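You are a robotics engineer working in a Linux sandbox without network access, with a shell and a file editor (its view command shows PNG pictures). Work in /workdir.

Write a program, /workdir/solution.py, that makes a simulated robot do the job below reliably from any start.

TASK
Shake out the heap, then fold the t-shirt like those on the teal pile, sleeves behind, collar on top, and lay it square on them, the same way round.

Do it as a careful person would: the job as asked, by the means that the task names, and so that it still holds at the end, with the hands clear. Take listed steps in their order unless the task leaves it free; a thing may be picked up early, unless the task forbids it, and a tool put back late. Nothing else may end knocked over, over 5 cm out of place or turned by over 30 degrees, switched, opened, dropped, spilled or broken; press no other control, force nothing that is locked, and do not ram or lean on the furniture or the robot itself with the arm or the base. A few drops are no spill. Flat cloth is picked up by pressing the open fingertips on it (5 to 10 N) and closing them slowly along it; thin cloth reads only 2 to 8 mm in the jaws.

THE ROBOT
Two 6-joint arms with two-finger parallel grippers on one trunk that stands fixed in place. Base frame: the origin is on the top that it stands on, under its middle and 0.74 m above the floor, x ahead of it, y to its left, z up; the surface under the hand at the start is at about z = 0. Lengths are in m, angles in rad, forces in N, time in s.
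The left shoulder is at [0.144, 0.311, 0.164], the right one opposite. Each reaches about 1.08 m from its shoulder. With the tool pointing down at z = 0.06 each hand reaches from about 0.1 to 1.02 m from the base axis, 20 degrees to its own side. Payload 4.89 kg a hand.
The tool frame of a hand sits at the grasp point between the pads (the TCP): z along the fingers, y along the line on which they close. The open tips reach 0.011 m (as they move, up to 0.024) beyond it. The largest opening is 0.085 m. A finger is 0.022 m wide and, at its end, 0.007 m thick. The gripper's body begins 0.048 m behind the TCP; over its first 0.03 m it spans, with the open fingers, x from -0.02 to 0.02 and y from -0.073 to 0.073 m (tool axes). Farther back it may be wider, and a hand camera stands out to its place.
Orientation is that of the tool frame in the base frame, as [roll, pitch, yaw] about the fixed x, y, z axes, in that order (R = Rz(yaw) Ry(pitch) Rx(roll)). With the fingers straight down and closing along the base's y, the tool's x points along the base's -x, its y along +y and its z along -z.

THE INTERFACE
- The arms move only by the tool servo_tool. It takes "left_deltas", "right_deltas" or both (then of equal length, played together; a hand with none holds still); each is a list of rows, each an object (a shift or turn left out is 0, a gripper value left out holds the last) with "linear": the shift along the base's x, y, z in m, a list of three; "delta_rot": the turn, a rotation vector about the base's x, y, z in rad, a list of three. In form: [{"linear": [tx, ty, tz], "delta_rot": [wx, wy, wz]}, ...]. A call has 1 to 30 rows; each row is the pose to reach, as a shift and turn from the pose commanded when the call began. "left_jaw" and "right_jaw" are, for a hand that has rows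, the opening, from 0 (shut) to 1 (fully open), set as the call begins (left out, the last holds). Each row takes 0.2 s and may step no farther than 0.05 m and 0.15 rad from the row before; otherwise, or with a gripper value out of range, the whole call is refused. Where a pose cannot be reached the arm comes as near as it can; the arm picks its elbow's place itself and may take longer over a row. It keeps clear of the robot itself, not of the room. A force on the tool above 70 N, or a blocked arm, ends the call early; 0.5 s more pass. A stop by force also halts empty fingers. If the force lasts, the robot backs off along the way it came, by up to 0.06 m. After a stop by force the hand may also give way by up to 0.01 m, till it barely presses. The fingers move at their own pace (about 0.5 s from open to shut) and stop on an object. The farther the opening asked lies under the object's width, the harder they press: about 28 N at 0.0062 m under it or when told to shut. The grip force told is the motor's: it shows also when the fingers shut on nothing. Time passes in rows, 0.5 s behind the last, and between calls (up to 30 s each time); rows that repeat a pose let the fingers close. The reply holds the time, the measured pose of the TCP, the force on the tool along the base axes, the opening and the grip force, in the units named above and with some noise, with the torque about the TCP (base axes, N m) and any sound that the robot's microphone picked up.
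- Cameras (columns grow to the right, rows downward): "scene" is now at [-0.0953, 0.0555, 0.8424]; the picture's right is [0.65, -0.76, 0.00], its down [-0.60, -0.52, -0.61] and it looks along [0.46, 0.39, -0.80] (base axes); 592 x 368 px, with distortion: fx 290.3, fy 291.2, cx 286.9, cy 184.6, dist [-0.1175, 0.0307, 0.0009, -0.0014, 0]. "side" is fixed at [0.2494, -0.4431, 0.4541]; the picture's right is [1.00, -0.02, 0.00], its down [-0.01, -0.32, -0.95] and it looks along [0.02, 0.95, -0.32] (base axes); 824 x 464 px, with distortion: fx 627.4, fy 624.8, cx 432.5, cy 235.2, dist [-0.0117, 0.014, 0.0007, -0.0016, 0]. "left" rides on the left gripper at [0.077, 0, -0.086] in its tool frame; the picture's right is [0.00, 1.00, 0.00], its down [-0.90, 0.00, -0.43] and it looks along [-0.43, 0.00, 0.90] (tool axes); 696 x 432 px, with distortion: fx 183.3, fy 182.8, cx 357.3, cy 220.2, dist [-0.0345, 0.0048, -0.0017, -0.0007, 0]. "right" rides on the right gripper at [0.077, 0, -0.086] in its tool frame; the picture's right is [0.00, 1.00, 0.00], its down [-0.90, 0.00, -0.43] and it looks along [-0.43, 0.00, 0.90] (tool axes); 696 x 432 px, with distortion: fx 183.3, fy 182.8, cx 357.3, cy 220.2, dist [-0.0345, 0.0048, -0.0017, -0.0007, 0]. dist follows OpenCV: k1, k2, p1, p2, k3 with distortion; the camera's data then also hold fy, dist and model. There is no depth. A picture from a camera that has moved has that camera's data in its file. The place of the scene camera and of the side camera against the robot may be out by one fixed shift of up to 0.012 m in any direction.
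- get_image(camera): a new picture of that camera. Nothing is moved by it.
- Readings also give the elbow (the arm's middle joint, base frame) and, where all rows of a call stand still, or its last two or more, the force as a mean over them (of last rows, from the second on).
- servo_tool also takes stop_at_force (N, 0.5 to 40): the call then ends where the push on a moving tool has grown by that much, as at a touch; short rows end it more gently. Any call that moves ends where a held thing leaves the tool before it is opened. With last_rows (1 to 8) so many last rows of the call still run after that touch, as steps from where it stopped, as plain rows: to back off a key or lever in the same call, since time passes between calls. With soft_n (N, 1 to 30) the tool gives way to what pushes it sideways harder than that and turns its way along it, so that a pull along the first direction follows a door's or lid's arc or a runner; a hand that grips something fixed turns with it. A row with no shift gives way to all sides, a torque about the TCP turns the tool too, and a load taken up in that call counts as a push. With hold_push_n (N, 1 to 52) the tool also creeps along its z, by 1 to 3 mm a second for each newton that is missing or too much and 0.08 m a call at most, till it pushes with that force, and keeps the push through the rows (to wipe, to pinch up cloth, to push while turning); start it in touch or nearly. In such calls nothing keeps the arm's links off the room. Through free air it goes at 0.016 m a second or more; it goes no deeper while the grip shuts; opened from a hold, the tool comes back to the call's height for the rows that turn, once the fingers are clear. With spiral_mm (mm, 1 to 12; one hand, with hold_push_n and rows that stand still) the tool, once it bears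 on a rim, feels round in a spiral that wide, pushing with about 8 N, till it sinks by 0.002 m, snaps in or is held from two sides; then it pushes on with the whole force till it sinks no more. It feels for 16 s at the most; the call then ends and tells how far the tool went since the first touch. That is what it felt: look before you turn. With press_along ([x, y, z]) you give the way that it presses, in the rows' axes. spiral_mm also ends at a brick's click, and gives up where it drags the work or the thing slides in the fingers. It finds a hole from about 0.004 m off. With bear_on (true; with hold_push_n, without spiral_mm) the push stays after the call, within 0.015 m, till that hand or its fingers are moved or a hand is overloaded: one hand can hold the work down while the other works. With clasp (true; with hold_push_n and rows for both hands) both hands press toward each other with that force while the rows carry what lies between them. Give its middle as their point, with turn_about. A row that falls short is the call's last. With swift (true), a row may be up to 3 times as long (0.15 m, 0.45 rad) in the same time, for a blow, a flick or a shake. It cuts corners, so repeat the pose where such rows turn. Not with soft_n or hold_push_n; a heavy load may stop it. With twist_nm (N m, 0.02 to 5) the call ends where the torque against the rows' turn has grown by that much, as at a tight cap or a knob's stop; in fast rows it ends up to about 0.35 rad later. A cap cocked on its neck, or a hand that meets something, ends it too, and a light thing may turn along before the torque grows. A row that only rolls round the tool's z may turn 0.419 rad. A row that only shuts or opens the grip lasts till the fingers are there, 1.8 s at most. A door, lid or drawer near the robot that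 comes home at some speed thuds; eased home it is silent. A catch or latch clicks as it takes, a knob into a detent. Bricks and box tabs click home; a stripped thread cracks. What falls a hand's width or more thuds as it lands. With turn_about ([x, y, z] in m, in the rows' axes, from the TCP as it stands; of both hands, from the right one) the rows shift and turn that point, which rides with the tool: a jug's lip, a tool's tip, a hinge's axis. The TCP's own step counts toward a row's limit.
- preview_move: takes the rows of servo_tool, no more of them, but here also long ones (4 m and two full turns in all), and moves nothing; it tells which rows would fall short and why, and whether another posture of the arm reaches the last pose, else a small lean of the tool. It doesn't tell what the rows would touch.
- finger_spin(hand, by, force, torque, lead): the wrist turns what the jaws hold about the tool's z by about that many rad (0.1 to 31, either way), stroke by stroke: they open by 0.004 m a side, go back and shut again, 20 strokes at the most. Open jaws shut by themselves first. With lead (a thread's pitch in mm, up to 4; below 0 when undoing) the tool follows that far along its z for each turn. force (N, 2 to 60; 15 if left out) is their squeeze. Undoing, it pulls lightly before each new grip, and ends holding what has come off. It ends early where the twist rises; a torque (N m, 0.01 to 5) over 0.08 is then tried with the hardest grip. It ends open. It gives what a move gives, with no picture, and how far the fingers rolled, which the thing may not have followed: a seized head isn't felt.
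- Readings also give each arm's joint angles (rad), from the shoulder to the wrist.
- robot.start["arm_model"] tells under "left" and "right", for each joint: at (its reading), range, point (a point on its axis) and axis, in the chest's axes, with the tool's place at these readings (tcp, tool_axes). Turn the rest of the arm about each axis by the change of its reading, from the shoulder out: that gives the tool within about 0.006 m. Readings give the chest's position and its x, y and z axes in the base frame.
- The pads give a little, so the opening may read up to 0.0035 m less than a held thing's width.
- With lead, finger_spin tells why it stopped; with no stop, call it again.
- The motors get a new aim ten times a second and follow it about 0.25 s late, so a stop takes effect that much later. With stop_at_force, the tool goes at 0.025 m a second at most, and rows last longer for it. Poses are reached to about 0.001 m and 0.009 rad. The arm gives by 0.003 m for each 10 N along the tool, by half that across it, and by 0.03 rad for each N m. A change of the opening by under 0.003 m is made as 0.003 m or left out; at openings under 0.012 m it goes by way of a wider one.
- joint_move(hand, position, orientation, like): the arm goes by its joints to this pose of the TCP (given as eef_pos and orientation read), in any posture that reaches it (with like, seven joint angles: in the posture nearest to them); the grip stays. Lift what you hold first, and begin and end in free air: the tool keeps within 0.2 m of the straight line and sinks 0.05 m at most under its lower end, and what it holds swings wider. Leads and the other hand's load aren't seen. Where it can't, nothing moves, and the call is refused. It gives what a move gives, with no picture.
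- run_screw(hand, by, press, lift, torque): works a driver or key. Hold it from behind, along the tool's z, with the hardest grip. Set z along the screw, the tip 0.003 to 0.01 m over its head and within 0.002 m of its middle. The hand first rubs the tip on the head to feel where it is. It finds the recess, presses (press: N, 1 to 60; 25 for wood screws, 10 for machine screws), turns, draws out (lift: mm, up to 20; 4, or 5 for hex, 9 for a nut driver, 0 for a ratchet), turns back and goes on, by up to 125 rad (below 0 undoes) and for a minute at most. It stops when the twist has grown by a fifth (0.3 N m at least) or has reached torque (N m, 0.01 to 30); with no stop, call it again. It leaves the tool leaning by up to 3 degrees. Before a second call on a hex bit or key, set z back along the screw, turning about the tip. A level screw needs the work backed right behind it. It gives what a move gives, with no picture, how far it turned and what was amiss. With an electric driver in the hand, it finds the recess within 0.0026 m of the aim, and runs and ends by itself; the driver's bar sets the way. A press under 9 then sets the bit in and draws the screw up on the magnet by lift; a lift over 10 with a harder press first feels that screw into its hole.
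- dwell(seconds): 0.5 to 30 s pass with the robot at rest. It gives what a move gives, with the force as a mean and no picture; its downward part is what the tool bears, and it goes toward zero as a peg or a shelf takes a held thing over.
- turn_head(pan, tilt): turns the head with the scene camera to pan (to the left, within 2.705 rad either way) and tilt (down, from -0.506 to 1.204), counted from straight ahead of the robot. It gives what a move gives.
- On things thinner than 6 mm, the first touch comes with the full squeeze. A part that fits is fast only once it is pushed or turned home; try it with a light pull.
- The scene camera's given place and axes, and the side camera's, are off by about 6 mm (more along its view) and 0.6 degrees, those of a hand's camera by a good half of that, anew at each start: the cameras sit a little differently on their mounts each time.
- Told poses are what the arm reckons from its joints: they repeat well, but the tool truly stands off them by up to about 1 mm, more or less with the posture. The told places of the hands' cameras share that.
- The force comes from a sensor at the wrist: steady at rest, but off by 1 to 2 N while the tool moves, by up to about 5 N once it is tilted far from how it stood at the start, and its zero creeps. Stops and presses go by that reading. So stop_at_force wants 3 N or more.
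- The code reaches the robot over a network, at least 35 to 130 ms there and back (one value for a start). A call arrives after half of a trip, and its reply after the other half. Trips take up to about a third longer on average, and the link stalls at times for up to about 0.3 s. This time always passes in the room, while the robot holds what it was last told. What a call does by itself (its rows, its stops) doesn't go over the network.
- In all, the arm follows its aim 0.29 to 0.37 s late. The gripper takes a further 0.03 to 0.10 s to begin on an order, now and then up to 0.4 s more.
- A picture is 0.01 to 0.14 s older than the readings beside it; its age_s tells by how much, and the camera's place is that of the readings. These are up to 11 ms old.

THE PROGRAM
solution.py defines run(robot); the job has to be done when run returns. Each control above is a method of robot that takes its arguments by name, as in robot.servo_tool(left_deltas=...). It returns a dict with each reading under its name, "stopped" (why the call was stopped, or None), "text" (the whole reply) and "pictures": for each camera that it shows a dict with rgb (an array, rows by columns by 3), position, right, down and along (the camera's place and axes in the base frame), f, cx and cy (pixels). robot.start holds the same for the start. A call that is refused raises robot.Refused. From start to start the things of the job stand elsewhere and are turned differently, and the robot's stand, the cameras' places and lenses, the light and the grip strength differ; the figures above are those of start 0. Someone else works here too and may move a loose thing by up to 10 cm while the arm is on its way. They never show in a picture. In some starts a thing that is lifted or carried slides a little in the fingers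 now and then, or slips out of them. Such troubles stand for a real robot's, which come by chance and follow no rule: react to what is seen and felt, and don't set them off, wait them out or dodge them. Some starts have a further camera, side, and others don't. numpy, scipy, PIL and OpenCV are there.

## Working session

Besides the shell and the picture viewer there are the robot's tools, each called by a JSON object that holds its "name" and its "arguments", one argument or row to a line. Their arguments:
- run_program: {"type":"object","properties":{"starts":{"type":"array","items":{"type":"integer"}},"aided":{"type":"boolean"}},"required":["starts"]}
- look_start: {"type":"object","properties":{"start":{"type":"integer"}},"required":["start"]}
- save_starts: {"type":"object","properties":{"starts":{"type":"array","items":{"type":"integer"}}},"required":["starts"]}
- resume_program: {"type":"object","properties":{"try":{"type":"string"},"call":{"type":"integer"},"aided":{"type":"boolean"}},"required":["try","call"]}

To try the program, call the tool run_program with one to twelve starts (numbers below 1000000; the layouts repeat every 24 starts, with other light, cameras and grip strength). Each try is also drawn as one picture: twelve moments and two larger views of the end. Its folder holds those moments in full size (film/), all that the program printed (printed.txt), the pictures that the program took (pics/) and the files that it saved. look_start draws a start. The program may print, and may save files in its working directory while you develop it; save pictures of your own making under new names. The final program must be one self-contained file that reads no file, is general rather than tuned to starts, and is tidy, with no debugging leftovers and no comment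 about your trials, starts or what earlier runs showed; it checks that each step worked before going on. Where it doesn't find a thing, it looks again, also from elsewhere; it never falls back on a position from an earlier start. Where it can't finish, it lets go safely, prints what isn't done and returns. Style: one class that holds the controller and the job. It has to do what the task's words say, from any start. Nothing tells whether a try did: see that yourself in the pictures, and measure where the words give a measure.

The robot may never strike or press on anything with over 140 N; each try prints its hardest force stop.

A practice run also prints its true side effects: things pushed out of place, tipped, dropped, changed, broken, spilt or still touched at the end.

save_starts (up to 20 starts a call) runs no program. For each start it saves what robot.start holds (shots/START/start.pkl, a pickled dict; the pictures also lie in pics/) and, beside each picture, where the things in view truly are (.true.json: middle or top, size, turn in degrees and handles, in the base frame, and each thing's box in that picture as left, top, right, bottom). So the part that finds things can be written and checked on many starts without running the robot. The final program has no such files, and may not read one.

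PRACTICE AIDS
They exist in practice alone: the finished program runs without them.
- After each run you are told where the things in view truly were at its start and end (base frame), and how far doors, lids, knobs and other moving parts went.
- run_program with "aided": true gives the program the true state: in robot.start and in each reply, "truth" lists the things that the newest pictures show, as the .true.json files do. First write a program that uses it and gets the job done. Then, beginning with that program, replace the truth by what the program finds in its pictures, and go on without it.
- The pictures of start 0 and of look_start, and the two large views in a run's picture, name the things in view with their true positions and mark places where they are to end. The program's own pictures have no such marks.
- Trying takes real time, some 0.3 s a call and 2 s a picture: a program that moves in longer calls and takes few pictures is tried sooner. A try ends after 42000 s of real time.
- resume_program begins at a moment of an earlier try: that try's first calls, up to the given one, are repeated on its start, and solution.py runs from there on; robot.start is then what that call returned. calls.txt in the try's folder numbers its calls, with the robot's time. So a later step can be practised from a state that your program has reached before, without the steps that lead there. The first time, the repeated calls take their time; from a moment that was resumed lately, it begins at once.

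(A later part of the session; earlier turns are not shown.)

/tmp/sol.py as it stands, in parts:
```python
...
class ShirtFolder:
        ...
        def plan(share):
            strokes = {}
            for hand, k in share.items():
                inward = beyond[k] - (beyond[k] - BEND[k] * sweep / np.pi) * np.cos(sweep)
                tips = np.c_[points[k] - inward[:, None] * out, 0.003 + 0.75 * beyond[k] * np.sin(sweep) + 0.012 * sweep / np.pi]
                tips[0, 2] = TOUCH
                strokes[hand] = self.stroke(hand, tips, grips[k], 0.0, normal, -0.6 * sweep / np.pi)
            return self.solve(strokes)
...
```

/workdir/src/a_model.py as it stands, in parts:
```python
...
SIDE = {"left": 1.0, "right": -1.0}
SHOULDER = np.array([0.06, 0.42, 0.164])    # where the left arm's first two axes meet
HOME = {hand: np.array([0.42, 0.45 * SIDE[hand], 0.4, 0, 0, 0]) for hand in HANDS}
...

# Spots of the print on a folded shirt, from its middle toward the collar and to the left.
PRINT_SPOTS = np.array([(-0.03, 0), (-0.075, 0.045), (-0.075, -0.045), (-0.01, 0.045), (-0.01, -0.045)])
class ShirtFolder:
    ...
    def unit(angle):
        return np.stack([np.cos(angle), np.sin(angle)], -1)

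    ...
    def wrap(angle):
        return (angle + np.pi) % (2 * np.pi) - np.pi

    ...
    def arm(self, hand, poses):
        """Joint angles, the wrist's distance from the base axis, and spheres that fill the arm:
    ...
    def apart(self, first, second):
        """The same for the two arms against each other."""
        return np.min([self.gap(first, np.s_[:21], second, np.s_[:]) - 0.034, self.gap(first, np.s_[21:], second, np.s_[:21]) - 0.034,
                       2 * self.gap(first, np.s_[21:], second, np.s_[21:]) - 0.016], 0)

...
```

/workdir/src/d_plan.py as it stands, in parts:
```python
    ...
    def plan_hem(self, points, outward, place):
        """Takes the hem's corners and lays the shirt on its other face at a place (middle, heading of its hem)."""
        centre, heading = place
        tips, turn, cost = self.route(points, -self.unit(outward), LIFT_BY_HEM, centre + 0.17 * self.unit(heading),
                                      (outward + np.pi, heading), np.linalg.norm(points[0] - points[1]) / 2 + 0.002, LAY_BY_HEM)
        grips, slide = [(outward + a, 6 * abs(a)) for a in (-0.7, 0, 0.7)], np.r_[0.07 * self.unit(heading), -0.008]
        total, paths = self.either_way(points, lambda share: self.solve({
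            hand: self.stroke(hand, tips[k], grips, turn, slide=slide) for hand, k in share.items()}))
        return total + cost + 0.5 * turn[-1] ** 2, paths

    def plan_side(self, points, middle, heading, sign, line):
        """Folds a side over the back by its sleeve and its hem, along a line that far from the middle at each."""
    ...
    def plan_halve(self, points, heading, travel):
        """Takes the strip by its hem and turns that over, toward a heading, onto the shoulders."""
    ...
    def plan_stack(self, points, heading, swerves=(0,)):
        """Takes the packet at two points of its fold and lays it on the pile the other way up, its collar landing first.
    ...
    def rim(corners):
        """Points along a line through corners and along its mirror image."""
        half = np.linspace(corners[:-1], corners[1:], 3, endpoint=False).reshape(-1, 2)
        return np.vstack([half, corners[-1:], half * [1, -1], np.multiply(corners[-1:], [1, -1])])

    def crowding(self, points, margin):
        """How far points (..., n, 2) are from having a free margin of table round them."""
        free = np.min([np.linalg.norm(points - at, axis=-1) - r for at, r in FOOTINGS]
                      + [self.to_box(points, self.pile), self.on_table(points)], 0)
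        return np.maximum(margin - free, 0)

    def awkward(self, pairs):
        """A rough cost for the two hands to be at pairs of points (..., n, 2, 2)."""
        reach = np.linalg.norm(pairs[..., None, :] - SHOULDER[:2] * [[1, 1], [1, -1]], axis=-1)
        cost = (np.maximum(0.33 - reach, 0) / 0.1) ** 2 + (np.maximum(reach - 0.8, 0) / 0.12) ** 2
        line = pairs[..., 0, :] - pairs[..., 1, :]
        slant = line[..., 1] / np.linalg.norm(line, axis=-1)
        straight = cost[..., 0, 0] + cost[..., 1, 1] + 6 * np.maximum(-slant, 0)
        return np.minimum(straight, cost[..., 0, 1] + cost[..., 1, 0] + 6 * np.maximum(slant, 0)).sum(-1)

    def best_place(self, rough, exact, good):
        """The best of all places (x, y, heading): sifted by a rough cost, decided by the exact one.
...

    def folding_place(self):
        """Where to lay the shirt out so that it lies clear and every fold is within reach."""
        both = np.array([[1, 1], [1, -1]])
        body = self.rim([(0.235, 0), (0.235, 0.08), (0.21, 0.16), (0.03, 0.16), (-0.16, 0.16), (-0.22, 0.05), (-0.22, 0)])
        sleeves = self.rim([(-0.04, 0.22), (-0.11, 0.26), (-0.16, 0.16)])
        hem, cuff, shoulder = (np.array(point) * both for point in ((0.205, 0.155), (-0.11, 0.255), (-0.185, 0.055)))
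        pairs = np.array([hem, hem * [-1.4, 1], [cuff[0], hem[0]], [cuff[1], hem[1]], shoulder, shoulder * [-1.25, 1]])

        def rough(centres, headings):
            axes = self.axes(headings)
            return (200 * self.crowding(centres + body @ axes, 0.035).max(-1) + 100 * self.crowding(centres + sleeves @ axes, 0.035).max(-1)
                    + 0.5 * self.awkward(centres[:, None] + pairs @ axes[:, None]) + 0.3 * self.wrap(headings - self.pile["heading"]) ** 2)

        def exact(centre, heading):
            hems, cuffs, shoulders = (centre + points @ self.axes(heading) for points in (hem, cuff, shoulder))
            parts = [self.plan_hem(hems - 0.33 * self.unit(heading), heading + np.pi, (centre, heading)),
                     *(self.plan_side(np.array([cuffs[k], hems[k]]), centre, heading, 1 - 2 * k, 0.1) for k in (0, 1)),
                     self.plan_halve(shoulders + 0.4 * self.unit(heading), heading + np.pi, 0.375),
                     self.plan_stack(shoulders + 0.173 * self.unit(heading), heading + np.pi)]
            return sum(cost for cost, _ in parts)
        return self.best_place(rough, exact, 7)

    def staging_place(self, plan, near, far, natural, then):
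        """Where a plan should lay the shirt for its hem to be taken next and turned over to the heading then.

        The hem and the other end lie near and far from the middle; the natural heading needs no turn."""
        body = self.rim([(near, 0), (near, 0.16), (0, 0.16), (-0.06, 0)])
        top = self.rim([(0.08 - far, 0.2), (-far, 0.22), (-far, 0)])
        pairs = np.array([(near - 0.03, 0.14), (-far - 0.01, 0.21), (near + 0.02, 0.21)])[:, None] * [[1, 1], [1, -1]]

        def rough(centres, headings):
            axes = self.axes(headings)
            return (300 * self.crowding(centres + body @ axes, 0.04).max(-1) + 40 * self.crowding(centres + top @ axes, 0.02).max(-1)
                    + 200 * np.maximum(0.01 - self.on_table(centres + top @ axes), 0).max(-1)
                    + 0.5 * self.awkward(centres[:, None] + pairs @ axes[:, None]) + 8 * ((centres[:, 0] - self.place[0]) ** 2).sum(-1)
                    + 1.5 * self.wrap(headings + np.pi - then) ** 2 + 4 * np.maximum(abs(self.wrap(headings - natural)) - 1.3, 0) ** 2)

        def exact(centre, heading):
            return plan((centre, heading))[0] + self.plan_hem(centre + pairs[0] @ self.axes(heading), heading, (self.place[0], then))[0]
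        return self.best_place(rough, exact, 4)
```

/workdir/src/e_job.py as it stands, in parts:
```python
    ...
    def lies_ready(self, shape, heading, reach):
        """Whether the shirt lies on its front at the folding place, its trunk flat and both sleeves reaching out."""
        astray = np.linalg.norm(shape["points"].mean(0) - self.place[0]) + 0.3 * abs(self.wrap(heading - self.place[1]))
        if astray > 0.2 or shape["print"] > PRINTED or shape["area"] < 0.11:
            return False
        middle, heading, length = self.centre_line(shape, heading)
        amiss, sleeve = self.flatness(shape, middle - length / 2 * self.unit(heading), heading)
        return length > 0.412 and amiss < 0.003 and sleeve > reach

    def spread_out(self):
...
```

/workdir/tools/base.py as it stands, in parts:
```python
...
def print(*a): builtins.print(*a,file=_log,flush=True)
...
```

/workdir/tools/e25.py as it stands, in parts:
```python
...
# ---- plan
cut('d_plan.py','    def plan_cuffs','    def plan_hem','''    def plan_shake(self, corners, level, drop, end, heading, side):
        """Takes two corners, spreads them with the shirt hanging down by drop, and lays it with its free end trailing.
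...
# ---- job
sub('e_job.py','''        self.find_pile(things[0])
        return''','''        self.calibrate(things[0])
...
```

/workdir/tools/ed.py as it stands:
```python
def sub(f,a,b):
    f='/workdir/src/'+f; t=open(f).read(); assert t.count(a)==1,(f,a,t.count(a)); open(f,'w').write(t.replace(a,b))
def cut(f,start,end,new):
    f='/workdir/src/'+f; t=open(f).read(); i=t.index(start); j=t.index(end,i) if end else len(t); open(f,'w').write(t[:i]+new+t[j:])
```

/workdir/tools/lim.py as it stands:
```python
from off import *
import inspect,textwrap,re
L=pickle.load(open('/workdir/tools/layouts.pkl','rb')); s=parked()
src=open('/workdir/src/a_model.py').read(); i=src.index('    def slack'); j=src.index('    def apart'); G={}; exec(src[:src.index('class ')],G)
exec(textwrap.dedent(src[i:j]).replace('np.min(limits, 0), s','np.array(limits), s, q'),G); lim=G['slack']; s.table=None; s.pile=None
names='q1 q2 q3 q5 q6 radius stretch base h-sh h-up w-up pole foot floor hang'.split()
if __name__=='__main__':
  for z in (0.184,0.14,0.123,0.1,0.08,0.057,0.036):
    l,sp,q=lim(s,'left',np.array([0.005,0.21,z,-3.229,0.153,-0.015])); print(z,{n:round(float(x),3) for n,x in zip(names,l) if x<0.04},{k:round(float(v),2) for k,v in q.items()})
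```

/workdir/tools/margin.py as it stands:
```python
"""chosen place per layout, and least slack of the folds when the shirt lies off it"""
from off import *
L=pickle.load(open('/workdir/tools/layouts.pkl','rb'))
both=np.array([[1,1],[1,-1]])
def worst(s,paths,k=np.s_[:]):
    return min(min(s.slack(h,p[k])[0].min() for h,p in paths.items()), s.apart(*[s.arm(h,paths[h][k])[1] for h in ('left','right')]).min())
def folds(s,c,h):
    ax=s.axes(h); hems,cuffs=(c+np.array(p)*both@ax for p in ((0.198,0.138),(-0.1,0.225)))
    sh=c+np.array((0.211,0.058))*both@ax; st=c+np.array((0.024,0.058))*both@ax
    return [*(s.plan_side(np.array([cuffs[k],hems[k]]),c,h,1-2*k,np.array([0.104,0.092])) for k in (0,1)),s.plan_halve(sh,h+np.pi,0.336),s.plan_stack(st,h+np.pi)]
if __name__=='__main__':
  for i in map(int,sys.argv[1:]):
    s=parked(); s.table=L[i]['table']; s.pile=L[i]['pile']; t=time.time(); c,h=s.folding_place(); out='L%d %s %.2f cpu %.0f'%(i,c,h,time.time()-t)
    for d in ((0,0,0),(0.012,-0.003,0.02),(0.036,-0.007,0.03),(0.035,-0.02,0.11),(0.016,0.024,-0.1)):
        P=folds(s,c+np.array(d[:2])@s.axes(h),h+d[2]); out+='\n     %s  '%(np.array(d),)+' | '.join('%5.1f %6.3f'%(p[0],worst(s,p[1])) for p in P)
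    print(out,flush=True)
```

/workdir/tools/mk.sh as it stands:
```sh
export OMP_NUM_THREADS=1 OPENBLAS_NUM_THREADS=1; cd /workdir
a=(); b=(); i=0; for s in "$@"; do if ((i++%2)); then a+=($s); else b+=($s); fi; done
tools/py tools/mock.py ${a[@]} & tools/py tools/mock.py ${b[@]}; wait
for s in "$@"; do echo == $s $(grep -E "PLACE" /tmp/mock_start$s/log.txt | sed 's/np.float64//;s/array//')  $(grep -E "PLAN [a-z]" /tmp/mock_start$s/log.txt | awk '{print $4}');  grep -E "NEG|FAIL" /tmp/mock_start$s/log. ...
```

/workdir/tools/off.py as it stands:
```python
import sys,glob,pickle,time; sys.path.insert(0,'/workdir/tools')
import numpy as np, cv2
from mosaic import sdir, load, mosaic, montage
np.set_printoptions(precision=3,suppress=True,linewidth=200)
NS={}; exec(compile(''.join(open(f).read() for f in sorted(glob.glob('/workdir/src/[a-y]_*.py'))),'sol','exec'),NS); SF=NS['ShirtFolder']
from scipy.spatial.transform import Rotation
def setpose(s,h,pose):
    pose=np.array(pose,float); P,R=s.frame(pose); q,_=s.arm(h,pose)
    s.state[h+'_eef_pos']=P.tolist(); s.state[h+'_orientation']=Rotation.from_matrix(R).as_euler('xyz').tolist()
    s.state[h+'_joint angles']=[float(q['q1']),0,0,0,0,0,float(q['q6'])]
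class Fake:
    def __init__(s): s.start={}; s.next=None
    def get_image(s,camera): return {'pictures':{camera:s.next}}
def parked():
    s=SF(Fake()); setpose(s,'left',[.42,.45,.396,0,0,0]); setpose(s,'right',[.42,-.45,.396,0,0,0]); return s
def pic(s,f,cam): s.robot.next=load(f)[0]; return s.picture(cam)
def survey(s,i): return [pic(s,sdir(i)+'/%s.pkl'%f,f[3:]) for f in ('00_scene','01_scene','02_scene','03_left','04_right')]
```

```bash
cd /workdir && cat > tools/e1.py <<'E'
from ed import *
sub('d_plan.py','centre + 0.17 * self.unit(heading),','centre + 0.16 * self.unit(heading),')
cut('d_plan.py','    def folding_place(self):','    def staging_place','''    def folding_cost(self, centre, heading, spare=0.0):
        """What it costs to fold and stack a shirt that lies flat at a place, were its edges that much farther out."""
        hems, cuffs, ends, folds = (centre + PAIR * point @ self.axes(heading) for point in (
            (0.2, 0.135 + spare), (-0.105, 0.21 + 2 * spare), (0.21 + spare, 0.056), (0, 0.056)))
        plans = [*(self.plan_side(np.array([cuffs[k], hems[k]]), centre, heading, 1 - 2 * k, 0.1) for k in (0, 1)),
                 self.plan_halve(ends, heading + np.pi, 0.34 + 2 * spare), self.plan_stack(folds, heading + np.pi)]
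        return sum(cost for cost, _ in plans)

    def folding_place(self):
        """Where to lay the shirt out so that it lies clear and every fold is within reach."""
        body = self.rim([(0.235, 0), (0.235, 0.08), (0.21, 0.16), (0.03, 0.16), (-0.16, 0.16), (-0.22, 0.05), (-0.22, 0)])
        sleeves = self.rim([(-0.04, 0.22), (-0.11, 0.26), (-0.16, 0.16)])
        hem, cuff, shoulder = (PAIR * point for point in ((0.205, 0.155), (-0.11, 0.255), (-0.185, 0.055)))
        pairs = np.array([hem, hem * [-1.4, 1], [cuff[0], hem[0]], [cuff[1], hem[1]], shoulder, shoulder * [-1.25, 1]])

        def rough(centres, headings):
            axes = self.axes(headings)
            return (200 * self.crowding(centres + body @ axes, 0.035).max(-1) + 100 * self.crowding(centres + sleeves @ axes, 0.035).max(-1)
                    + 0.5 * self.awkward(centres[:, None] + pairs @ axes[:, None]) + 0.3 * self.wrap(headings - self.pile["heading"]) ** 2)

        def exact(centre, heading):
            hems = centre + (hem - [0.33, 0]) @ self.axes(heading)
            return self.plan_hem(hems, heading + np.pi, (centre, heading))[0] + self.folding_cost(centre, heading, 0.02)
        return self.best_place(rough, exact, 7)

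''')
sub('d_plan.py','(near + 0.02, 0.21)])[:, None] * [[1, 1], [1, -1]]','(near + 0.02, 0.21)])[:, None] * PAIR')
sub('d_plan.py','SHOULDER[:2] * [[1, 1], [1, -1]]','SHOULDER[:2] * PAIR')
sub('a_model.py','SHOULDER = np','PAIR = np.array([[1, 1], [1, -1]])          # times a point: it and its mirror image\nSHOULDER = np')
sub('e_job.py','''its trunk flat and both sleeves reaching out."""''','''its trunk flat, both sleeves reaching out that far
        and every fold within the hands' reach."""''')
sub('e_job.py','''        return length > 0.412 and amiss < 0.003 and sleeve > reach
''','''        return (length > 0.412 and amiss < 0.003 and sleeve > reach
                and self.folding_cost(middle, heading) < self.folding_cost(*self.place) + 14)
''')
E
tools/py tools/e1.py
python3 - <<'E'
import re
t=open('/workdir/tools/margin.py').read()
t=t.replace("((0.198,0.138),(-0.1,0.225))","((0.198,0.138),(-0.1,0.205))").replace("((0,0,0),(0.012,-0.003,0.02),(0.036,-0.007,0.03),(0.035,-0.02,0.11),(0.016,0.024,-0.1))","((-0.012,0,0),(0.0,-0.003,0.02),(0.026,-0.007,0.03),(0.025,-0.02,0.11),(0.006,0.024,-0.1))").replace("for p in P)\n","for p in P)+'   more %.1f'%(s.folding_cost(c+np.array(d[:2])@s.axes(h),h+d[2])-s.folding_cost(c,h))\n").replace("0.024,0.058","0.011,0.06")
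open('/workdir/tools/margin.py','w').write(t)
E
export OMP_NUM_THREADS=1 OPENBLAS_NUM_THREADS=1
(tools/py tools/margin.py 5 9 3 13 12 0 > /tmp/m1.txt &  tools/py tools/margin.py 15 23 21 16 22 6 > /tmp/m2.txt; wait); cat /tmp/m1.txt /tmp/m2.txt
```

```text
L5 [ 0.5  -0.28] -1.57 cpu 66
     [-0.012  0.     0.   ]    0.1  0.027 |   0.3  0.014 |   5.6  0.010 |   3.8  0.012   more 0.0
     [ 0.    -0.003  0.02 ]    0.1  0.026 |   0.1  0.022 |   6.0  0.006 |   3.8  0.012   more 0.0
     [ 0.026 -0.007  0.03 ]    0.2  0.015 |   0.2  0.017 |  10.2 -0.000 |   3.9  0.012   more 1.2
     [ 0.025 -0.02   0.11 ]    0.1  0.018 |   1.2  0.005 |  18.2 -0.012 |   4.1  0.008   more 10.0
     [ 0.006  0.024 -0.1  ]    0.7  0.013 |   0.3  0.015 |   5.6  0.013 |   3.8  0.012   more 0.4
L9 [ 0.31 -0.2 ] 2.70 cpu 62
     [-0.012  0.     0.   ]    6.3  0.000 |   0.7  0.015 |  11.8 -0.009 |   4.3  0.009   more 4.1
     [ 0.    -0.003  0.02 ]    6.0  0.001 |   0.8  0.028 |   9.6 -0.004 |   8.0 -0.001   more 1.0
     [ 0.026 -0.007  0.03 ]    6.2  0.003 |   0.8  0.022 |   4.8  0.001 |  10.5 -0.005   more 1.2
     [ 0.025 -0.02   0.11 ]    2.0  0.004 |   1.0  0.011 |  10.2 -0.005 |   4.9  0.003   more -1.8
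     [ 0.006  0.024 -0.1  ]    5.6  0.001 |   0.8  0.024 |   5.0  0.002 |  12.4 -0.010   more 5.5
L3 [ 0.32 -0.16] 2.58 cpu 62
     [-0.012  0.     0.   ]    3.9  0.006 |   0.3  0.019 |   3.0  0.003 |   3.3  0.010   more 0.2
     [ 0.    -0.003  0.02 ]    7.7 -0.002 |   0.4  0.011 |   2.9  0.009 |   3.5  0.006   more 0.1
     [ 0.026 -0.007  0.03 ]    3.5  0.001 |   0.4  0.012 |   2.8  0.004 |   3.6  0.010   more -0.4
     [ 0.025 -0.02   0.11 ]   10.1 -0.007 |   0.3  0.016 |   2.9  0.002 |   3.2  0.013   more 3.8
     [ 0.006  0.024 -0.1  ]    4.4  0.000 |   0.4  0.019 |   3.1  0.007 |   4.2  0.010   more 0.2
L13 [ 0.34 -0.16] 2.66 cpu 62
     [-0.012  0.     0.   ]    5.4  0.001 |   0.2  0.025 |   3.3  0.007 |   3.1  0.013   more -17.9
     [ 0.    -0.003  0.02 ]    8.8 -0.003 |   0.2  0.026 |   3.1  0.005 |   3.2  0.013   more 3.9
     [ 0.026 -0.007  0.03 ]   18.5 -0.014 |   0.3  0.022 |   3.1  0.010 |   3.3  0.011   more -10.7
     [ 0.025 -0.02   0.11 ]   32.3 -0.031 |   0.3  0.015 |   3.1  0.009 |   3.2  0.013   more 6.2
     [ 0.006  0.024 -0.1  ]    3.9  0.002 |   0.3  0.018 |   3.2  0.009 |   3.7  0.010   more -16.7
L12 [0.42 0.06] 1.18 cpu 11
     [-0.012  0.     0.   ]    0.0  0.026 |   0.1  0.036 |   1.3  0.009 |   3.9  0.009   more 0.0
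     [ 0.    -0.003  0.02 ]    0.0  0.026 |   0.1  0.026 |   1.3  0.009 |   4.0  0.009   more 0.1
     [ 0.026 -0.007  0.03 ]    0.0  0.027 |   0.4  0.018 |   1.5  0.009 |   4.0  0.009   more 0.4
     [ 0.025 -0.02   0.11 ]    0.1  0.026 |   0.5  0.020 |   1.6  0.019 |   4.0  0.009   more 0.6
     [ 0.006  0.024 -0.1  ]    0.0  0.025 |   0.1  0.046 |   1.3  0.010 |   3.8  0.009   more -0.1
L0 [0.34 0.08] -1.31 cpu 29
     [-0.012  0.     0.   ]    0.3  0.032 |   0.1  0.025 |   3.1  0.017 |   4.8  0.001   more 0.1
     [ 0.    -0.003  0.02 ]    0.2  0.016 |   0.0  0.023 |   2.8  0.015 |   4.7  0.001   more -0.1
     [ 0.026 -0.007  0.03 ]    0.1  0.030 |   0.1  0.018 |   2.3  0.003 |   4.6  0.001   more -0.8
     [ 0.025 -0.02   0.11 ]    0.1  0.033 |   0.6  0.006 |   1.7  0.012 |   4.5  0.001   more -1.2
     [ 0.006  0.024 -0.1  ]    0.2  0.017 |   0.1  0.025 |   3.0  0.015 |   4.8  0.001   more 0.1
L15 [ 0.51 -0.28] -1.62 cpu 65
     [-0.012  0.     0.   ]    0.3  0.026 |   0.2  0.017 |   5.5  0.012 |   3.1  0.010   more -0.2
     [ 0.    -0.003  0.02 ]    0.3  0.025 |   0.1  0.020 |   5.8  0.011 |   3.1  0.010   more 0.0
     [ 0.026 -0.007  0.03 ]    0.3  0.021 |   0.2  0.017 |   6.8  0.006 |   3.2  0.010   more 1.1
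     [ 0.025 -0.02   0.11 ]    0.1  0.028 |   0.4  0.017 |  11.8 -0.004 |   3.2  0.010   more 6.1
     [ 0.006  0.024 -0.1  ]    0.9  0.012 |   0.3  0.016 |   5.5  0.014 |   3.1  0.010   more 0.7
L23 [ 0.34 -0.24] -1.23 cpu 63
     [-0.012  0.     0.   ]    0.4  0.021 |   2.6  0.001 |   5.6  0.013 |   5.2  0.009   more -0.1
     [ 0.    -0.003  0.02 ]    0.4  0.025 |   2.5  0.008 |   5.8  0.013 |   5.4  0.009   more 0.3
     [ 0.026 -0.007  0.03 ]    0.5  0.013 |   3.3  0.010 |   6.7  0.005 |   5.9  0.001   more 2.5
     [ 0.025 -0.02   0.11 ]    0.8  0.022 |   4.0  0.005 |   6.6  0.011 |  11.3 -0.003   more 7.4
     [ 0.006  0.024 -0.1  ]    0.3  0.017 |   1.9  0.017 |  11.5  0.004 |   4.6  0.009   more 5.1
L21 [ 0.32 -0.16] 2.75 cpu 64
     [-0.012  0.     0.   ]   32.3 -0.026 |   0.3  0.014 |   4.1  0.001 |   4.0  0.013   more 10.3
     [ 0.    -0.003  0.02 ]   25.1 -0.022 |   0.3  0.017 |   3.8  0.007 |   4.2  0.004   more 5.2
     [ 0.026 -0.007  0.03 ]   13.6 -0.007 |   0.3  0.020 |   3.6  0.005 |   4.5  0.010   more -5.3
     [ 0.025 -0.02   0.11 ]    1.6  0.002 |   4.6 -0.001 |   6.2  0.009 |   4.3  0.008   more -10.8
     [ 0.006  0.024 -0.1  ]   12.3 -0.007 |   0.5  0.016 |   3.9  0.003 |   4.8  0.010   more -7.6
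L16 [ 0.32 -0.16] 2.71 cpu 59
     [-0.012  0.     0.   ]   30.6 -0.027 |   0.2  0.022 |   4.0  0.009 |   3.7  0.010   more 1.8
     [ 0.    -0.003  0.02 ]   25.4 -0.019 |   0.3  0.024 |   3.9  0.009 |   3.7  0.010   more 0.6
     [ 0.026 -0.007  0.03 ]   25.6 -0.011 |   0.4  0.017 |   3.6  0.009 |   3.8  0.010   more -2.8
     [ 0.025 -0.02   0.11 ]    1.4  0.009 |   6.4 -0.005 |   4.0  0.003 |   3.9  0.010   more -18.8
     [ 0.006  0.024 -0.1  ]   13.8 -0.007 |   0.4  0.023 |   4.2  0.007 |   8.9 -0.004   more -15.4
L22 [ 0.35 -0.15] 2.66 cpu 57
     [-0.012  0.     0.   ]    4.8  0.004 |   0.2  0.021 |   3.2  0.006 |   2.8  0.012   more 0.0
     [ 0.    -0.003  0.02 ]    7.6 -0.000 |   0.2  0.020 |   3.1  0.007 |   2.9  0.013   more 0.3
     [ 0.026 -0.007  0.03 ]   16.3 -0.008 |   0.2  0.016 |   3.0  0.009 |   2.9  0.013   more 8.8
     [ 0.025 -0.02   0.11 ]   26.9 -0.025 |   0.7  0.006 |   3.1  0.009 |   2.8  0.012   more 20.6
     [ 0.006  0.024 -0.1  ]    3.8  0.007 |   0.2  0.022 |   3.2  0.007 |   3.5  0.010   more 0.5
L6 [0.36 0.06] 1.18 cpu 30
     [-0.012  0.     0.   ]    0.6  0.012 |   0.1  0.023 |   1.5  0.009 |   4.9  0.002   more 0.1
     [ 0.    -0.003  0.02 ]    0.6  0.011 |   0.1  0.022 |   1.6  0.009 |   4.9  0.002   more -0.0
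     [ 0.026 -0.007  0.03 ]    0.5  0.012 |   0.3  0.016 |   1.7  0.009 |   4.9  0.002   more 0.1
     [ 0.025 -0.02   0.11 ]    0.5  0.011 |   0.4  0.018 |   1.9  0.008 |   4.9  0.002   more 0.3
     [ 0.006  0.024 -0.1  ]    0.6  0.009 |   0.1  0.020 |   1.5  0.010 |   4.8  0.002   more -0.0
```

```bash
cd /workdir && cat > tools/why.py <<'E'
from margin import *
import lim as LM
names=LM.names+['t0','t1','t2','t3','pile','piletip']
for i,c,h,k in ((21,(0.32,-0.16),2.75,0),(13,(0.33,-0.135),2.77,0),(23,(0.36,-0.27),-1.24,2),(9,(0.32,-0.205),2.7,2)):
    s=parked(); s.table=L[i]['table']; s.pile=L[i]['pile']; cost,P=folds(s,np.array(c),h)[k]; print(i,'cost %.1f'%cost, s.pile['centre'], s.pile['heading'])
    print(' apart',s.apart(*[s.arm(x,P[x])[1] for x in P]))
    for x in P:
        l=LM.lim(s,x,P[x])[0]; print(' ',x,P[x][1],P[x][-3],[(names[j],round(float(v),3)) for j,v in zip(l.argmin(0),l.min(0))])
E
tools/py tools/why.py; tools/py tools/places.py 21 23
```

```text
21 cost 24.7 [0.341 0.172] 3.0419239829516322
 apart [-0.022 -0.005  0.012  0.029  0.02   0.007  0.025  0.066  0.071  0.073  0.071  0.071]
  left [ 0.084 -0.212  0.008 -0.392 -0.639  0.091] [ 0.118 -0.132  0.015 -0.392  0.406  0.499] [('foot', 0.008), ('foot', 0.004), ('foot', 0.011), ('foot', 0.021), ('floor', 0.032), ('floor', 0.016), ('floor', 0.027), ('floor', 0.028), ('floor', 0.035), ('floor', 0.022), ('floor', 0.05), ('q5', 0.067)]
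  right [ 0.334 -0.388  0.005 -0.392  0.286 -0.291] [ 0.407 -0.212  0.015 -0.392  0.206  0.499] [('pile', 0.064), ('q3', 0.054), ('h-up', 0.023), ('w-up', 0.035), ('w-up', 0.053), ('q3', 0.069), ('q3', 0.095), ('q5', 0.102), ('hang', 0.082), ('hang', 0.049), ('hang', 0.083), ('q5', 0.096)]
13 cost 34.7 [0.41  0.179] 3.082836928356029
 apart [-0.034 -0.027  0.015  0.009  0.009  0.032  0.065  0.071  0.073  0.075  0.072  0.072]
  left [ 0.095 -0.192 -0.001 -0.372 -0.109  0.064] [ 0.127 -0.111  0.015 -0.372  0.396  0.503] [('foot', 0.018), ('foot', 0.025), ('foot', 0.02), ('floor', 0.031), ('floor', 0.018), ('floor', 0.033), ('floor', 0.037), ('floor', 0.046), ('floor', 0.034), ('floor', 0.023), ('floor', 0.055), ('q5', 0.067)]
  right [ 0.349 -0.362  0.004 -0.372  0.175 -0.24 ] [ 0.418 -0.185  0.015 -0.372  0.196  0.503] [('w-up', 0.088), ('q3', 0.043), ('q3', 0.03), ('q3', 0.044), ('q3', 0.066), ('q3', 0.097), ('q5', 0.106), ('q5', 0.102), ('hang', 0.082), ('hang', 0.049), ('hang', 0.083), ('q5', 0.096)]
23 cost 16.9 [0.354 0.107] -2.910502009872779
 apart [-0.003  0.003  0.031  0.035  0.034  0.023  0.023  0.022  0.037  0.009  0.031  0.021]
  left [ 0.483 -0.451  0.002 -0.169 -0.366  0.083] [ 0.374 -0.133  0.03  -0.169  0.124  0.711] [('stretch', 0.003), ('stretch', 0.006), ('stretch', 0.055), ('stretch', 0.034), ('q5', 0.085), ('q5', 0.055), ('q5', 0.05), ('q5', 0.046), ('q5', 0.041), ('piletip', 0.04), ('piletip', 0.042), ('q5', 0.063)]
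  right [ 0.374 -0.488  0.005  0.831 -0.377 -0.502] [ 0.265 -0.171  0.03   0.831 -0.26   0.291] [('pile', 0.04), ('q3', 0.016), ('q3', 0.02), ('q3', 0.064), ('t3', 0.052), ('t3', 0.078), ('t3', 0.059), ('t3', 0.028), ('t3', 0.052), ('q3', 0.049), ('q3', 0.062), ('t3', 0.058)]
9 cost 11.8 [0.372 0.13 ] -3.141592653589793
 apart [-0.009  0.007  0.038  0.034  0.039  0.038  0.026  0.036  0.036  0.009  0.024  0.024]
  left [ 0.154 -0.062  0.005 -2.012  0.213  0.591] [ 0.458 -0.206  0.03  -2.012  0.398  0.012] [('q5', 0.07), ('piletip', 0.014), ('q3', 0.036), ('q3', 0.062), ('q5', 0.077), ('q5', 0.073), ('q5', 0.092), ('q5', 0.09), ('q5', 0.089), ('hang', 0.076), ('stretch', 0.088), ('stretch', 0.062)]
  right [ 0.104 -0.167  0.001  1.129  0.053  0.252] [ 0.408 -0.311  0.03   1.129  0.398 -0.388] [('t3', 0.03), ('q3', 0.037), ('t3', 0.007), ('w-up', 0.051), ('w-up', 0.068), ('t3', 0.062), ('q3', 0.1), ('q3', 0.097), ('q5', 0.105), ('hang', 0.063), ('hang', 0.097), ('q5', 0.106)]
21 pile [0.341 0.172] 3.04 cpu 62 53
   (18.2, 1.2, [0.32, -0.16], 2.75, [2.4, 5.8, 0.9, 3.5, 4.4])
   (18.3, 1.3, [0.31, -0.16], 2.75, [2.3, 5.2, 0.7, 4.0, 4.9])
   (21.6, 1.3, [0.3, -0.16], 2.75, [2.8, 5.3, 0.5, 6.7, 5.0])
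   (22.6, 1.4, [0.32, -0.17], 2.75, [2.4, 9.6, 0.6, 3.9, 4.6])
   (24.4, 3.1, [0.32, -0.19], -1.09, [4.9, 0.4, 3.1, 3.7, 9.1])
   (24.7, 3.9, [0.32, -0.19], -1.05, [4.8, 0.6, 2.8, 3.1, 9.5])
   (25.1, 4.1, [0.32, -0.18], -1.05, [5.0, 0.5, 3.3, 2.7, 9.4])
   (25.2, 3.6, [0.31, -0.18], -1.05, [5.0, 0.7, 3.4, 2.9, 9.6])
23 pile [0.354 0.107] -2.91 cpu 68 54
   (24.6, 6.5, [0.34, -0.24], -1.23, [3.0, 0.8, 2.1, 6.6, 5.6])
   (25.5, 6.4, [0.34, -0.24], -1.18, [3.7, 0.8, 2.3, 6.5, 5.9])
   (25.7, 6.2, [0.34, -0.24], -1.14, [3.8, 0.9, 2.6, 6.2, 6.1])
   (26.0, 8.3, [0.34, -0.23], -1.23, [3.0, 0.7, 2.2, 6.3, 5.5])
   (26.3, 7.1, [0.33, -0.24], -1.23, [3.5, 0.9, 2.3, 6.9, 5.7])
   (28.4, 6.6, [0.34, -0.24], -1.05, [3.5, 1.0, 4.2, 6.1, 7.0])
   (29.5, 6.3, [0.34, -0.24], -1.32, [2.0, 0.7, 2.7, 12.5, 5.3])
   (29.5, 6.4, [0.34, -0.24], -1.27, [2.4, 0.7, 2.2, 12.3, 5.5])
```

```bash
cd /workdir && cat > tools/e1.py <<'E'
from ed import *
cut('d_plan.py','    def folding_cost(self','    def folding_place','''    def folding_cost(self, centre, heading):
        """What it costs to fold and stack a shirt that lies flat at a place."""
        hems, cuffs, ends, folds = (centre + PAIR * point @ self.axes(heading)
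                                    for point in ((0.2, 0.138), (-0.1, 0.205), (0.212, 0.058), (0.01, 0.06)))
        plans = [*(self.plan_side(np.array([cuffs[k], hems[k]]), centre, heading, 1 - 2 * k, 0.1) for k in (0, 1)),
                 self.plan_halve(ends, heading + np.pi, 0.34), self.plan_stack(folds, heading + np.pi)]
        return sum(cost for cost, _ in plans)

''')
cut('d_plan.py','''            hems = centre + (hem - [0.33, 0]) @ self.axes(heading)''','''        return self.best_place(rough, exact, 7)''','''            axes = self.axes(heading)
            return (self.plan_hem(centre + (hem - [0.33, 0]) @ axes, heading + np.pi, (centre, heading))[0]
                    + np.mean([self.folding_cost(centre + shift @ axes, heading + turn) for *shift, turn in SCATTER]))
''')
sub('a_model.py','''# Spots of the print''','''# How far a laid shirt may lie off its place, as (toward its hem, to the left, turned).
SCATTER = ((-0.012, 0.004, -0.02), (0.026, -0.012, 0.07))

# Spots of the print''')
E
tools/py tools/e1.py
export OMP_NUM_THREADS=1 OPENBLAS_NUM_THREADS=1
(tools/py tools/margin.py 5 9 3 13 12 0 > /tmp/m1.txt &  tools/py tools/margin.py 15 23 21 16 22 6 > /tmp/m2.txt; wait); cat /tmp/m1.txt /tmp/m2.txt
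```

```text
Still running in the background as job /tmp/bash_jobs.1000/52d4b760e777 (pid 13606).
```

```bash
cat /tmp/m1.txt /tmp/m2.txt
```

```text
L5 [ 0.54 -0.3 ] -1.83 cpu 121
     [-0.012  0.     0.   ]    1.6  0.015 |   0.5  0.010 |   4.0  0.002 |   3.8  0.012   more -1.8
     [ 0.    -0.003  0.02 ]    1.5  0.016 |   0.5  0.009 |   5.7  0.009 |   3.8  0.012   more -0.2
     [ 0.026 -0.007  0.03 ]    1.5  0.023 |   0.6  0.010 |   6.5  0.003 |   3.8  0.012   more 0.8
     [ 0.025 -0.02   0.11 ]    1.1  0.006 |   0.4  0.014 |   7.1  0.000 |   3.8  0.012   more 0.6
     [ 0.006  0.024 -0.1  ]    2.5  0.012 |   0.8  0.012 |   4.1  0.000 |   3.4  0.012   more -0.8
L9 [ 0.34 -0.2 ] -1.23 cpu 124
     [-0.012  0.     0.   ]    0.2  0.021 |   2.4  0.012 |   4.1  0.005 |   6.6  0.014   more -1.0
     [ 0.    -0.003  0.02 ]    0.3  0.017 |   2.3  0.005 |   5.2  0.013 |   6.8  0.013   more 0.2
     [ 0.026 -0.007  0.03 ]    0.4  0.025 |   2.5  0.008 |   5.4  0.013 |   6.9  0.016   more 0.7
     [ 0.025 -0.02   0.11 ]    0.4  0.022 |   3.0  0.005 |   5.5  0.014 |   7.5  0.012   more 2.1
     [ 0.006  0.024 -0.1  ]    0.2  0.024 |   1.7  0.006 |   6.1  0.013 |   6.0  0.012   more -0.5
L3 [ 0.34 -0.15] -1.26 cpu 121
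     [-0.012  0.     0.   ]    0.3  0.020 |   2.4  0.001 |   2.3  0.010 |   6.5  0.001   more 0.1
     [ 0.    -0.003  0.02 ]    0.2  0.021 |   2.2  0.003 |   2.7  0.010 |   6.4  0.001   more 0.2
     [ 0.026 -0.007  0.03 ]    0.2  0.023 |   1.9  0.015 |   3.4  0.006 |   6.5  0.001   more 0.7
     [ 0.025 -0.02   0.11 ]    0.2  0.024 |   2.4  0.007 |   2.8  0.007 |   7.6  0.009   more 1.6
     [ 0.006  0.024 -0.1  ]    0.2  0.023 |   2.1  0.012 |   3.4  0.000 |   5.9  0.003   more 2.6
L13 [ 0.33 -0.16] 2.57 cpu 109
     [-0.012  0.     0.   ]    3.4  0.009 |   0.3  0.017 |   3.0  0.009 |   3.2  0.011   more -0.2
     [ 0.    -0.003  0.02 ]    3.7  0.003 |   0.2  0.019 |   2.8  0.009 |   3.3  0.011   more 0.3
     [ 0.026 -0.007  0.03 ]    3.3  0.006 |   0.3  0.013 |   3.1  0.006 |   3.6  0.003   more -0.1
     [ 0.025 -0.02   0.11 ]   11.7 -0.003 |   0.2  0.018 |   3.1  0.008 |   3.2  0.013   more 6.1
     [ 0.006  0.024 -0.1  ]    3.0  0.001 |   0.4  0.019 |   3.2  0.009 |   3.9  0.010   more 0.3
L12 [0.42 0.06] 1.18 cpu 20
     [-0.012  0.     0.   ]    0.0  0.026 |   0.1  0.036 |   1.3  0.009 |   3.9  0.009   more 0.0
     [ 0.    -0.003  0.02 ]    0.0  0.026 |   0.1  0.026 |   1.3  0.009 |   4.0  0.009   more 0.1
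     [ 0.026 -0.007  0.03 ]    0.0  0.027 |   0.4  0.018 |   1.5  0.009 |   4.0  0.009   more 0.6
     [ 0.025 -0.02   0.11 ]    0.1  0.026 |   0.5  0.020 |   1.6  0.019 |   4.0  0.009   more 0.8
     [ 0.006  0.024 -0.1  ]    0.0  0.025 |   0.1  0.046 |   1.3  0.010 |   3.8  0.009   more -0.1
L0 [0.36 0.02] -1.31 cpu 48
     [-0.012  0.     0.   ]    0.1  0.038 |   0.1  0.019 |   1.6  0.017 |   4.6  0.001   more -0.0
     [ 0.    -0.003  0.02 ]    0.1  0.035 |   0.3  0.012 |   1.6  0.025 |   4.6  0.001   more 0.1
     [ 0.026 -0.007  0.03 ]    0.1  0.028 |   0.8  0.006 |   1.5  0.016 |   4.6  0.001   more 0.5
     [ 0.025 -0.02   0.11 ]    0.1  0.029 |   1.3  0.010 |   1.4  0.009 |   4.5  0.001   more 0.8
     [ 0.006  0.024 -0.1  ]    0.2  0.020 |   0.1  0.018 |   1.7  0.014 |   4.7  0.001   more 0.2
L15 [ 0.53 -0.28] -1.70 cpu 119
     [-0.012  0.     0.   ]    0.6  0.011 |   0.7  0.008 |   4.4  0.004 |   3.1  0.010   more -0.9
     [ 0.    -0.003  0.02 ]    0.6  0.013 |   0.3  0.016 |   5.5  0.014 |   3.1  0.010   more -0.2
     [ 0.026 -0.007  0.03 ]    0.6  0.025 |   0.3  0.020 |   6.4  0.009 |   3.1  0.010   more 0.7
     [ 0.025 -0.02   0.11 ]    0.3  0.019 |   0.2  0.015 |   6.5  0.009 |   3.2  0.010   more 0.6
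     [ 0.006  0.024 -0.1  ]    1.5  0.014 |   0.4  0.016 |   4.3  0.002 |   3.1  0.010   more -0.2
L23 [ 0.33 -0.24] -1.32 cpu 122
     [-0.012  0.     0.   ]    0.8  0.007 |   3.3  0.004 |   6.3  0.014 |   4.9  0.007   more 0.4
     [ 0.    -0.003  0.02 ]    0.7  0.010 |   2.6  0.007 |   6.4  0.014 |   5.1  0.005   more -0.0
     [ 0.026 -0.007  0.03 ]    0.6  0.014 |   2.6  0.006 |  13.2  0.001 |   5.6  0.009   more 7.6
     [ 0.025 -0.02   0.11 ]    0.9  0.018 |   3.0  0.003 |   6.7  0.011 |   6.6  0.004   more 2.3
     [ 0.006  0.024 -0.1  ]    0.5  0.010 |   2.1  0.006 |  16.0 -0.014 |   4.5  0.009   more 8.4
L21 [ 0.34 -0.16] 2.84 cpu 113
     [-0.012  0.     0.   ]    2.8  0.010 |   0.3  0.016 |   7.2  0.006 |   3.8  0.013   more 0.3
     [ 0.    -0.003  0.02 ]    2.6  0.020 |   0.3  0.015 |   4.0  0.003 |   3.8  0.013   more -0.1
     [ 0.026 -0.007  0.03 ]    2.3  0.012 |   0.4  0.015 |   3.7  0.004 |   4.1  0.012   more -0.3
     [ 0.025 -0.02   0.11 ]    2.5  0.014 |  12.5 -0.010 |   7.2 -0.000 |   4.1  0.008   more 11.8
     [ 0.006  0.024 -0.1  ]    7.0  0.002 |   0.4  0.022 |   4.1  0.008 |   4.3  0.010   more 5.1
L16 [ 0.3  -0.16] 2.57 cpu 107
     [-0.012  0.     0.   ]    8.1 -0.001 |   0.5  0.016 |   3.7  0.009 |   3.8  0.010   more 1.1
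     [ 0.    -0.003  0.02 ]    8.1 -0.003 |   0.6  0.014 |   3.5  0.007 |   3.9  0.010   more 0.1
     [ 0.026 -0.007  0.03 ]   10.4 -0.008 |   0.6  0.021 |   3.2  0.006 |   4.3  0.010   more 4.4
     [ 0.025 -0.02   0.11 ]    4.8  0.000 |   0.6  0.016 |   3.5  0.005 |   4.2  0.010   more -2.1
     [ 0.006  0.024 -0.1  ]   11.4 -0.004 |   0.8  0.008 |   3.5  0.005 |  10.4 -0.005   more 10.5
L22 [ 0.34 -0.14] 2.62 cpu 82
     [-0.012  0.     0.   ]   11.6 -0.003 |   0.2  0.015 |   2.9  0.004 |   2.9  0.013   more 7.5
     [ 0.    -0.003  0.02 ]    6.6 -0.000 |   0.3  0.014 |   2.7  0.009 |   2.9  0.013   more 0.3
     [ 0.026 -0.007  0.03 ]    2.7  0.003 |   0.1  0.018 |   3.1  0.002 |   3.0  0.013   more -0.1
     [ 0.025 -0.02   0.11 ]    9.4 -0.006 |   0.8  0.003 |   3.2  0.002 |   2.8  0.011   more 8.0
     [ 0.006  0.024 -0.1  ]    2.4  0.005 |   0.4  0.017 |   2.9  0.008 |   3.5  0.010   more 0.3
L6 [0.4  0.04] -1.31 cpu 45
     [-0.012  0.     0.   ]    0.5  0.022 |   0.1  0.038 |   1.6  0.013 |   4.7  0.002   more -0.2
     [ 0.    -0.003  0.02 ]    0.6  0.022 |   0.1  0.034 |   1.6  0.015 |   4.6  0.002   more -0.2
     [ 0.026 -0.007  0.03 ]    0.7  0.015 |   0.1  0.027 |   1.5  0.017 |   4.6  0.002   more -0.1
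     [ 0.025 -0.02   0.11 ]    0.6  0.022 |   0.1  0.021 |   1.5  0.018 |   4.6  0.002   more -0.4
     [ 0.006  0.024 -0.1  ]    3.5  0.003 |   0.1  0.039 |   1.8  0.010 |   4.9  0.002   more 3.3
```

```bash
cd /workdir && timeout 570 bash tools/mk.sh 5 15 3 9 21 0 2>&1 | tail -30
```

```text
15 t 154.9 cpu 135 released 6 {('brush', 'work'): -0.016}
5 t 155.3 cpu 142 released 6 {('fold_side', 'work'): -0.003, ('brush', 'work'): -0.016}
9 t 163.7 cpu 148 released 6 {('brush', 'work'): -0.02}
3 t 157.9 cpu 151 released 6 {('brush', 'work'): -0.017}
0 t 163.7 cpu 61 released 6 {('brush', 'work'): -0.021}
21 t 157.7 cpu 127 released 6 {('fold_side', 'free'): -0.024, ('fold_side', 'work'): -0.013, ('brush', 'work'): -0.021}
== 5 PLACE [ 0.53 -0.3 ] -1.88 cpu 124 0.7 1.5 2.2 6.7 3.4 2.8
NEG right [ 0.07   0.066  0.062  0.044  0.024  0.004 -0.016] [ 0.374  0.053  0.031  0.574 -0.     0.   ]
== 15 PLACE [ 0.53 -0.28] -1.71 cpu 114 0.5 1.0 1.2 0.8 3.6 3.0
NEG right [ 0.07   0.066  0.062  0.044  0.024  0.004 -0.016] [ 0.321  0.104  0.031  1.16  -0.     0.   ]
== 3 PLACE [ 0.34 -0.15] -1.26 cpu 133 2.2 1.3 0.2 2.8 2.6 6.4
NEG right [ 0.07   0.066  0.062  0.043  0.023  0.003 -0.017] [ 0.448  0.187  0.031 -0.125 -0.    -0.   ]
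== 9 PLACE [ 0.34 -0.2 ] -1.23 cpu 130 2.8 2.3 0.4 2.6 3.7 7.0
NEG right [ 0.069  0.065  0.06   0.04   0.02   0.    -0.02 ] [ 0.442  0.131  0.03   0.    -0.     0.   ]
NEG right [-0.01 -0.01 -0.01] [ 0.442  0.131  0.032  0.    -0.     0.   ]
== 21 PLACE [ 0.32 -0.16] 2.79 cpu 112 1.7 1.9 22.4 0.4 4.4 3.7
NEG apart [ 0.206  0.255  0.306  0.367  0.349  0.328  0.308  0.293  0.289  0.299  0.291  0.299  0.283  0.214  0.136  0.066  0.014 -0.013 -0.024]
NEG apart [-0.013  0.001  0.005  0.017  0.015  0.015  0.011]
NEG right [ 0.069  0.065  0.059  0.039  0.019 -0.001 -0.021] [ 0.411  0.165  0.03  -0.097  0.     0.   ]
NEG right [-0.011 -0.011 -0.011] [ 0.411  0.165  0.032 -0.097  0.     0.   ]
== 0 PLACE [0.36 0.02] -1.31 cpu 47 2.2 0.7 0.1 0.5 1.6 5.0
NEG right [ 0.027  0.026  0.024  0.023  0.019 -0.001 -0.021] [-0.031 -0.199  0.03  -0.051 -0.3    0.015]
NEG right [-0.011 -0.011 -0.011] [-0.031 -0.199  0.032 -0.051 -0.3    0.015]
```

```bash
cd /workdir && cat > tools/why.py <<'E'
from margin import *
for i,c,h in ((21,(0.32,-0.16),2.79),(21,(0.32,-0.16),2.7),(16,(0.3,-0.16),2.57),(13,(0.33,-0.16),2.57),(22,(0.34,-0.14),2.62),(22,(0.34,-0.14),2.7)):
    s=parked(); s.table=L[i]['table']; s.pile=L[i]['pile']; c=np.array(c)
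    def ew(points,plan):
        line=(points[0]-points[1])/np.linalg.norm(points[0]-points[1])
        R=[plan(dict(zip(('left','right'),sh))) for sh in ((0,1),(1,0))]; print('   line %.2f'%line[1],[('%.1f'%r[0],'%.3f'%worst(s,r[1])) for r in R],end=''); return R[0]
    s.either_way=ew; print(i,c,h)
    for cu in (0.18,0.205,0.235):
        for sg in (1,-1):
            s.plan_side(c+np.array([(-0.1,cu*sg),(0.2,0.138*sg)])@s.axes(h),c,h,sg,0.1)
        print()
E
tools/py tools/why.py
```

```text
21 [ 0.32 -0.16] 2.79
   line -0.47 [('1.8', '0.007'), ('37.3', '-0.035')]   line -0.21 [('0.5', '0.021'), ('0.3', '0.021')]
   line -0.54 [('1.8', '0.007'), ('28.6', '-0.026')]   line -0.13 [('0.5', '0.021'), ('0.3', '0.021')]
   line -0.62 [('1.9', '0.007'), ('16.1', '-0.014')]   line -0.04 [('0.6', '0.017'), ('0.4', '0.017')]
21 [ 0.32 -0.16] 2.7
   line -0.55 [('1.1', '0.005'), ('29.2', '-0.024')]   line -0.30 [('0.7', '0.010'), ('0.6', '0.010')]
   line -0.61 [('1.1', '0.005'), ('26.2', '-0.018')]   line -0.22 [('0.7', '0.010'), ('0.6', '0.010')]
   line -0.68 [('1.2', '0.005'), ('16.9', '-0.010')]   line -0.13 [('0.7', '0.010'), ('0.7', '0.010')]
16 [ 0.3  -0.16] 2.57
   line -0.65 [('0.7', '0.019'), ('7.6', '-0.001')]   line -0.42 [('0.5', '0.014'), ('0.5', '0.014')]
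   line -0.71 [('0.7', '0.015'), ('7.0', '-0.000')]   line -0.34 [('0.6', '0.014'), ('0.5', '0.014')]
   line -0.77 [('1.3', '0.011'), ('3.4', '0.000')]   line -0.26 [('0.6', '0.014'), ('0.8', '0.014')]
13 [ 0.33 -0.16] 2.57
   line -0.65 [('0.9', '0.022'), ('8.3', '-0.003')]   line -0.42 [('0.4', '0.022'), ('0.2', '0.019')]
   line -0.71 [('0.9', '0.021'), ('3.5', '0.003')]   line -0.34 [('0.4', '0.014'), ('0.4', '0.023')]
   line -0.77 [('1.0', '0.015'), ('3.0', '0.004')]   line -0.26 [('0.4', '0.023'), ('0.4', '0.023')]
22 [ 0.34 -0.14] 2.62
   line -0.61 [('0.8', '0.021'), ('10.7', '-0.001')]   line -0.37 [('0.2', '0.014'), ('0.3', '0.012')]
   line -0.68 [('0.9', '0.018'), ('3.3', '0.001')]   line -0.30 [('0.2', '0.014'), ('0.3', '0.012')]
   line -0.74 [('0.9', '0.018'), ('2.7', '0.004')]   line -0.21 [('0.4', '0.014'), ('0.5', '0.012')]
22 [ 0.34 -0.14] 2.7
   line -0.55 [('1.0', '0.011'), ('28.3', '-0.028')]   line -0.30 [('0.2', '0.020'), ('0.1', '0.023')]
   line -0.61 [('1.0', '0.011'), ('23.9', '-0.020')]   line -0.22 [('0.2', '0.020'), ('0.1', '0.023')]
   line -0.68 [('1.1', '0.011'), ('17.1', '-0.010')]   line -0.13 [('0.2', '0.020'), ('0.2', '0.020')]
```

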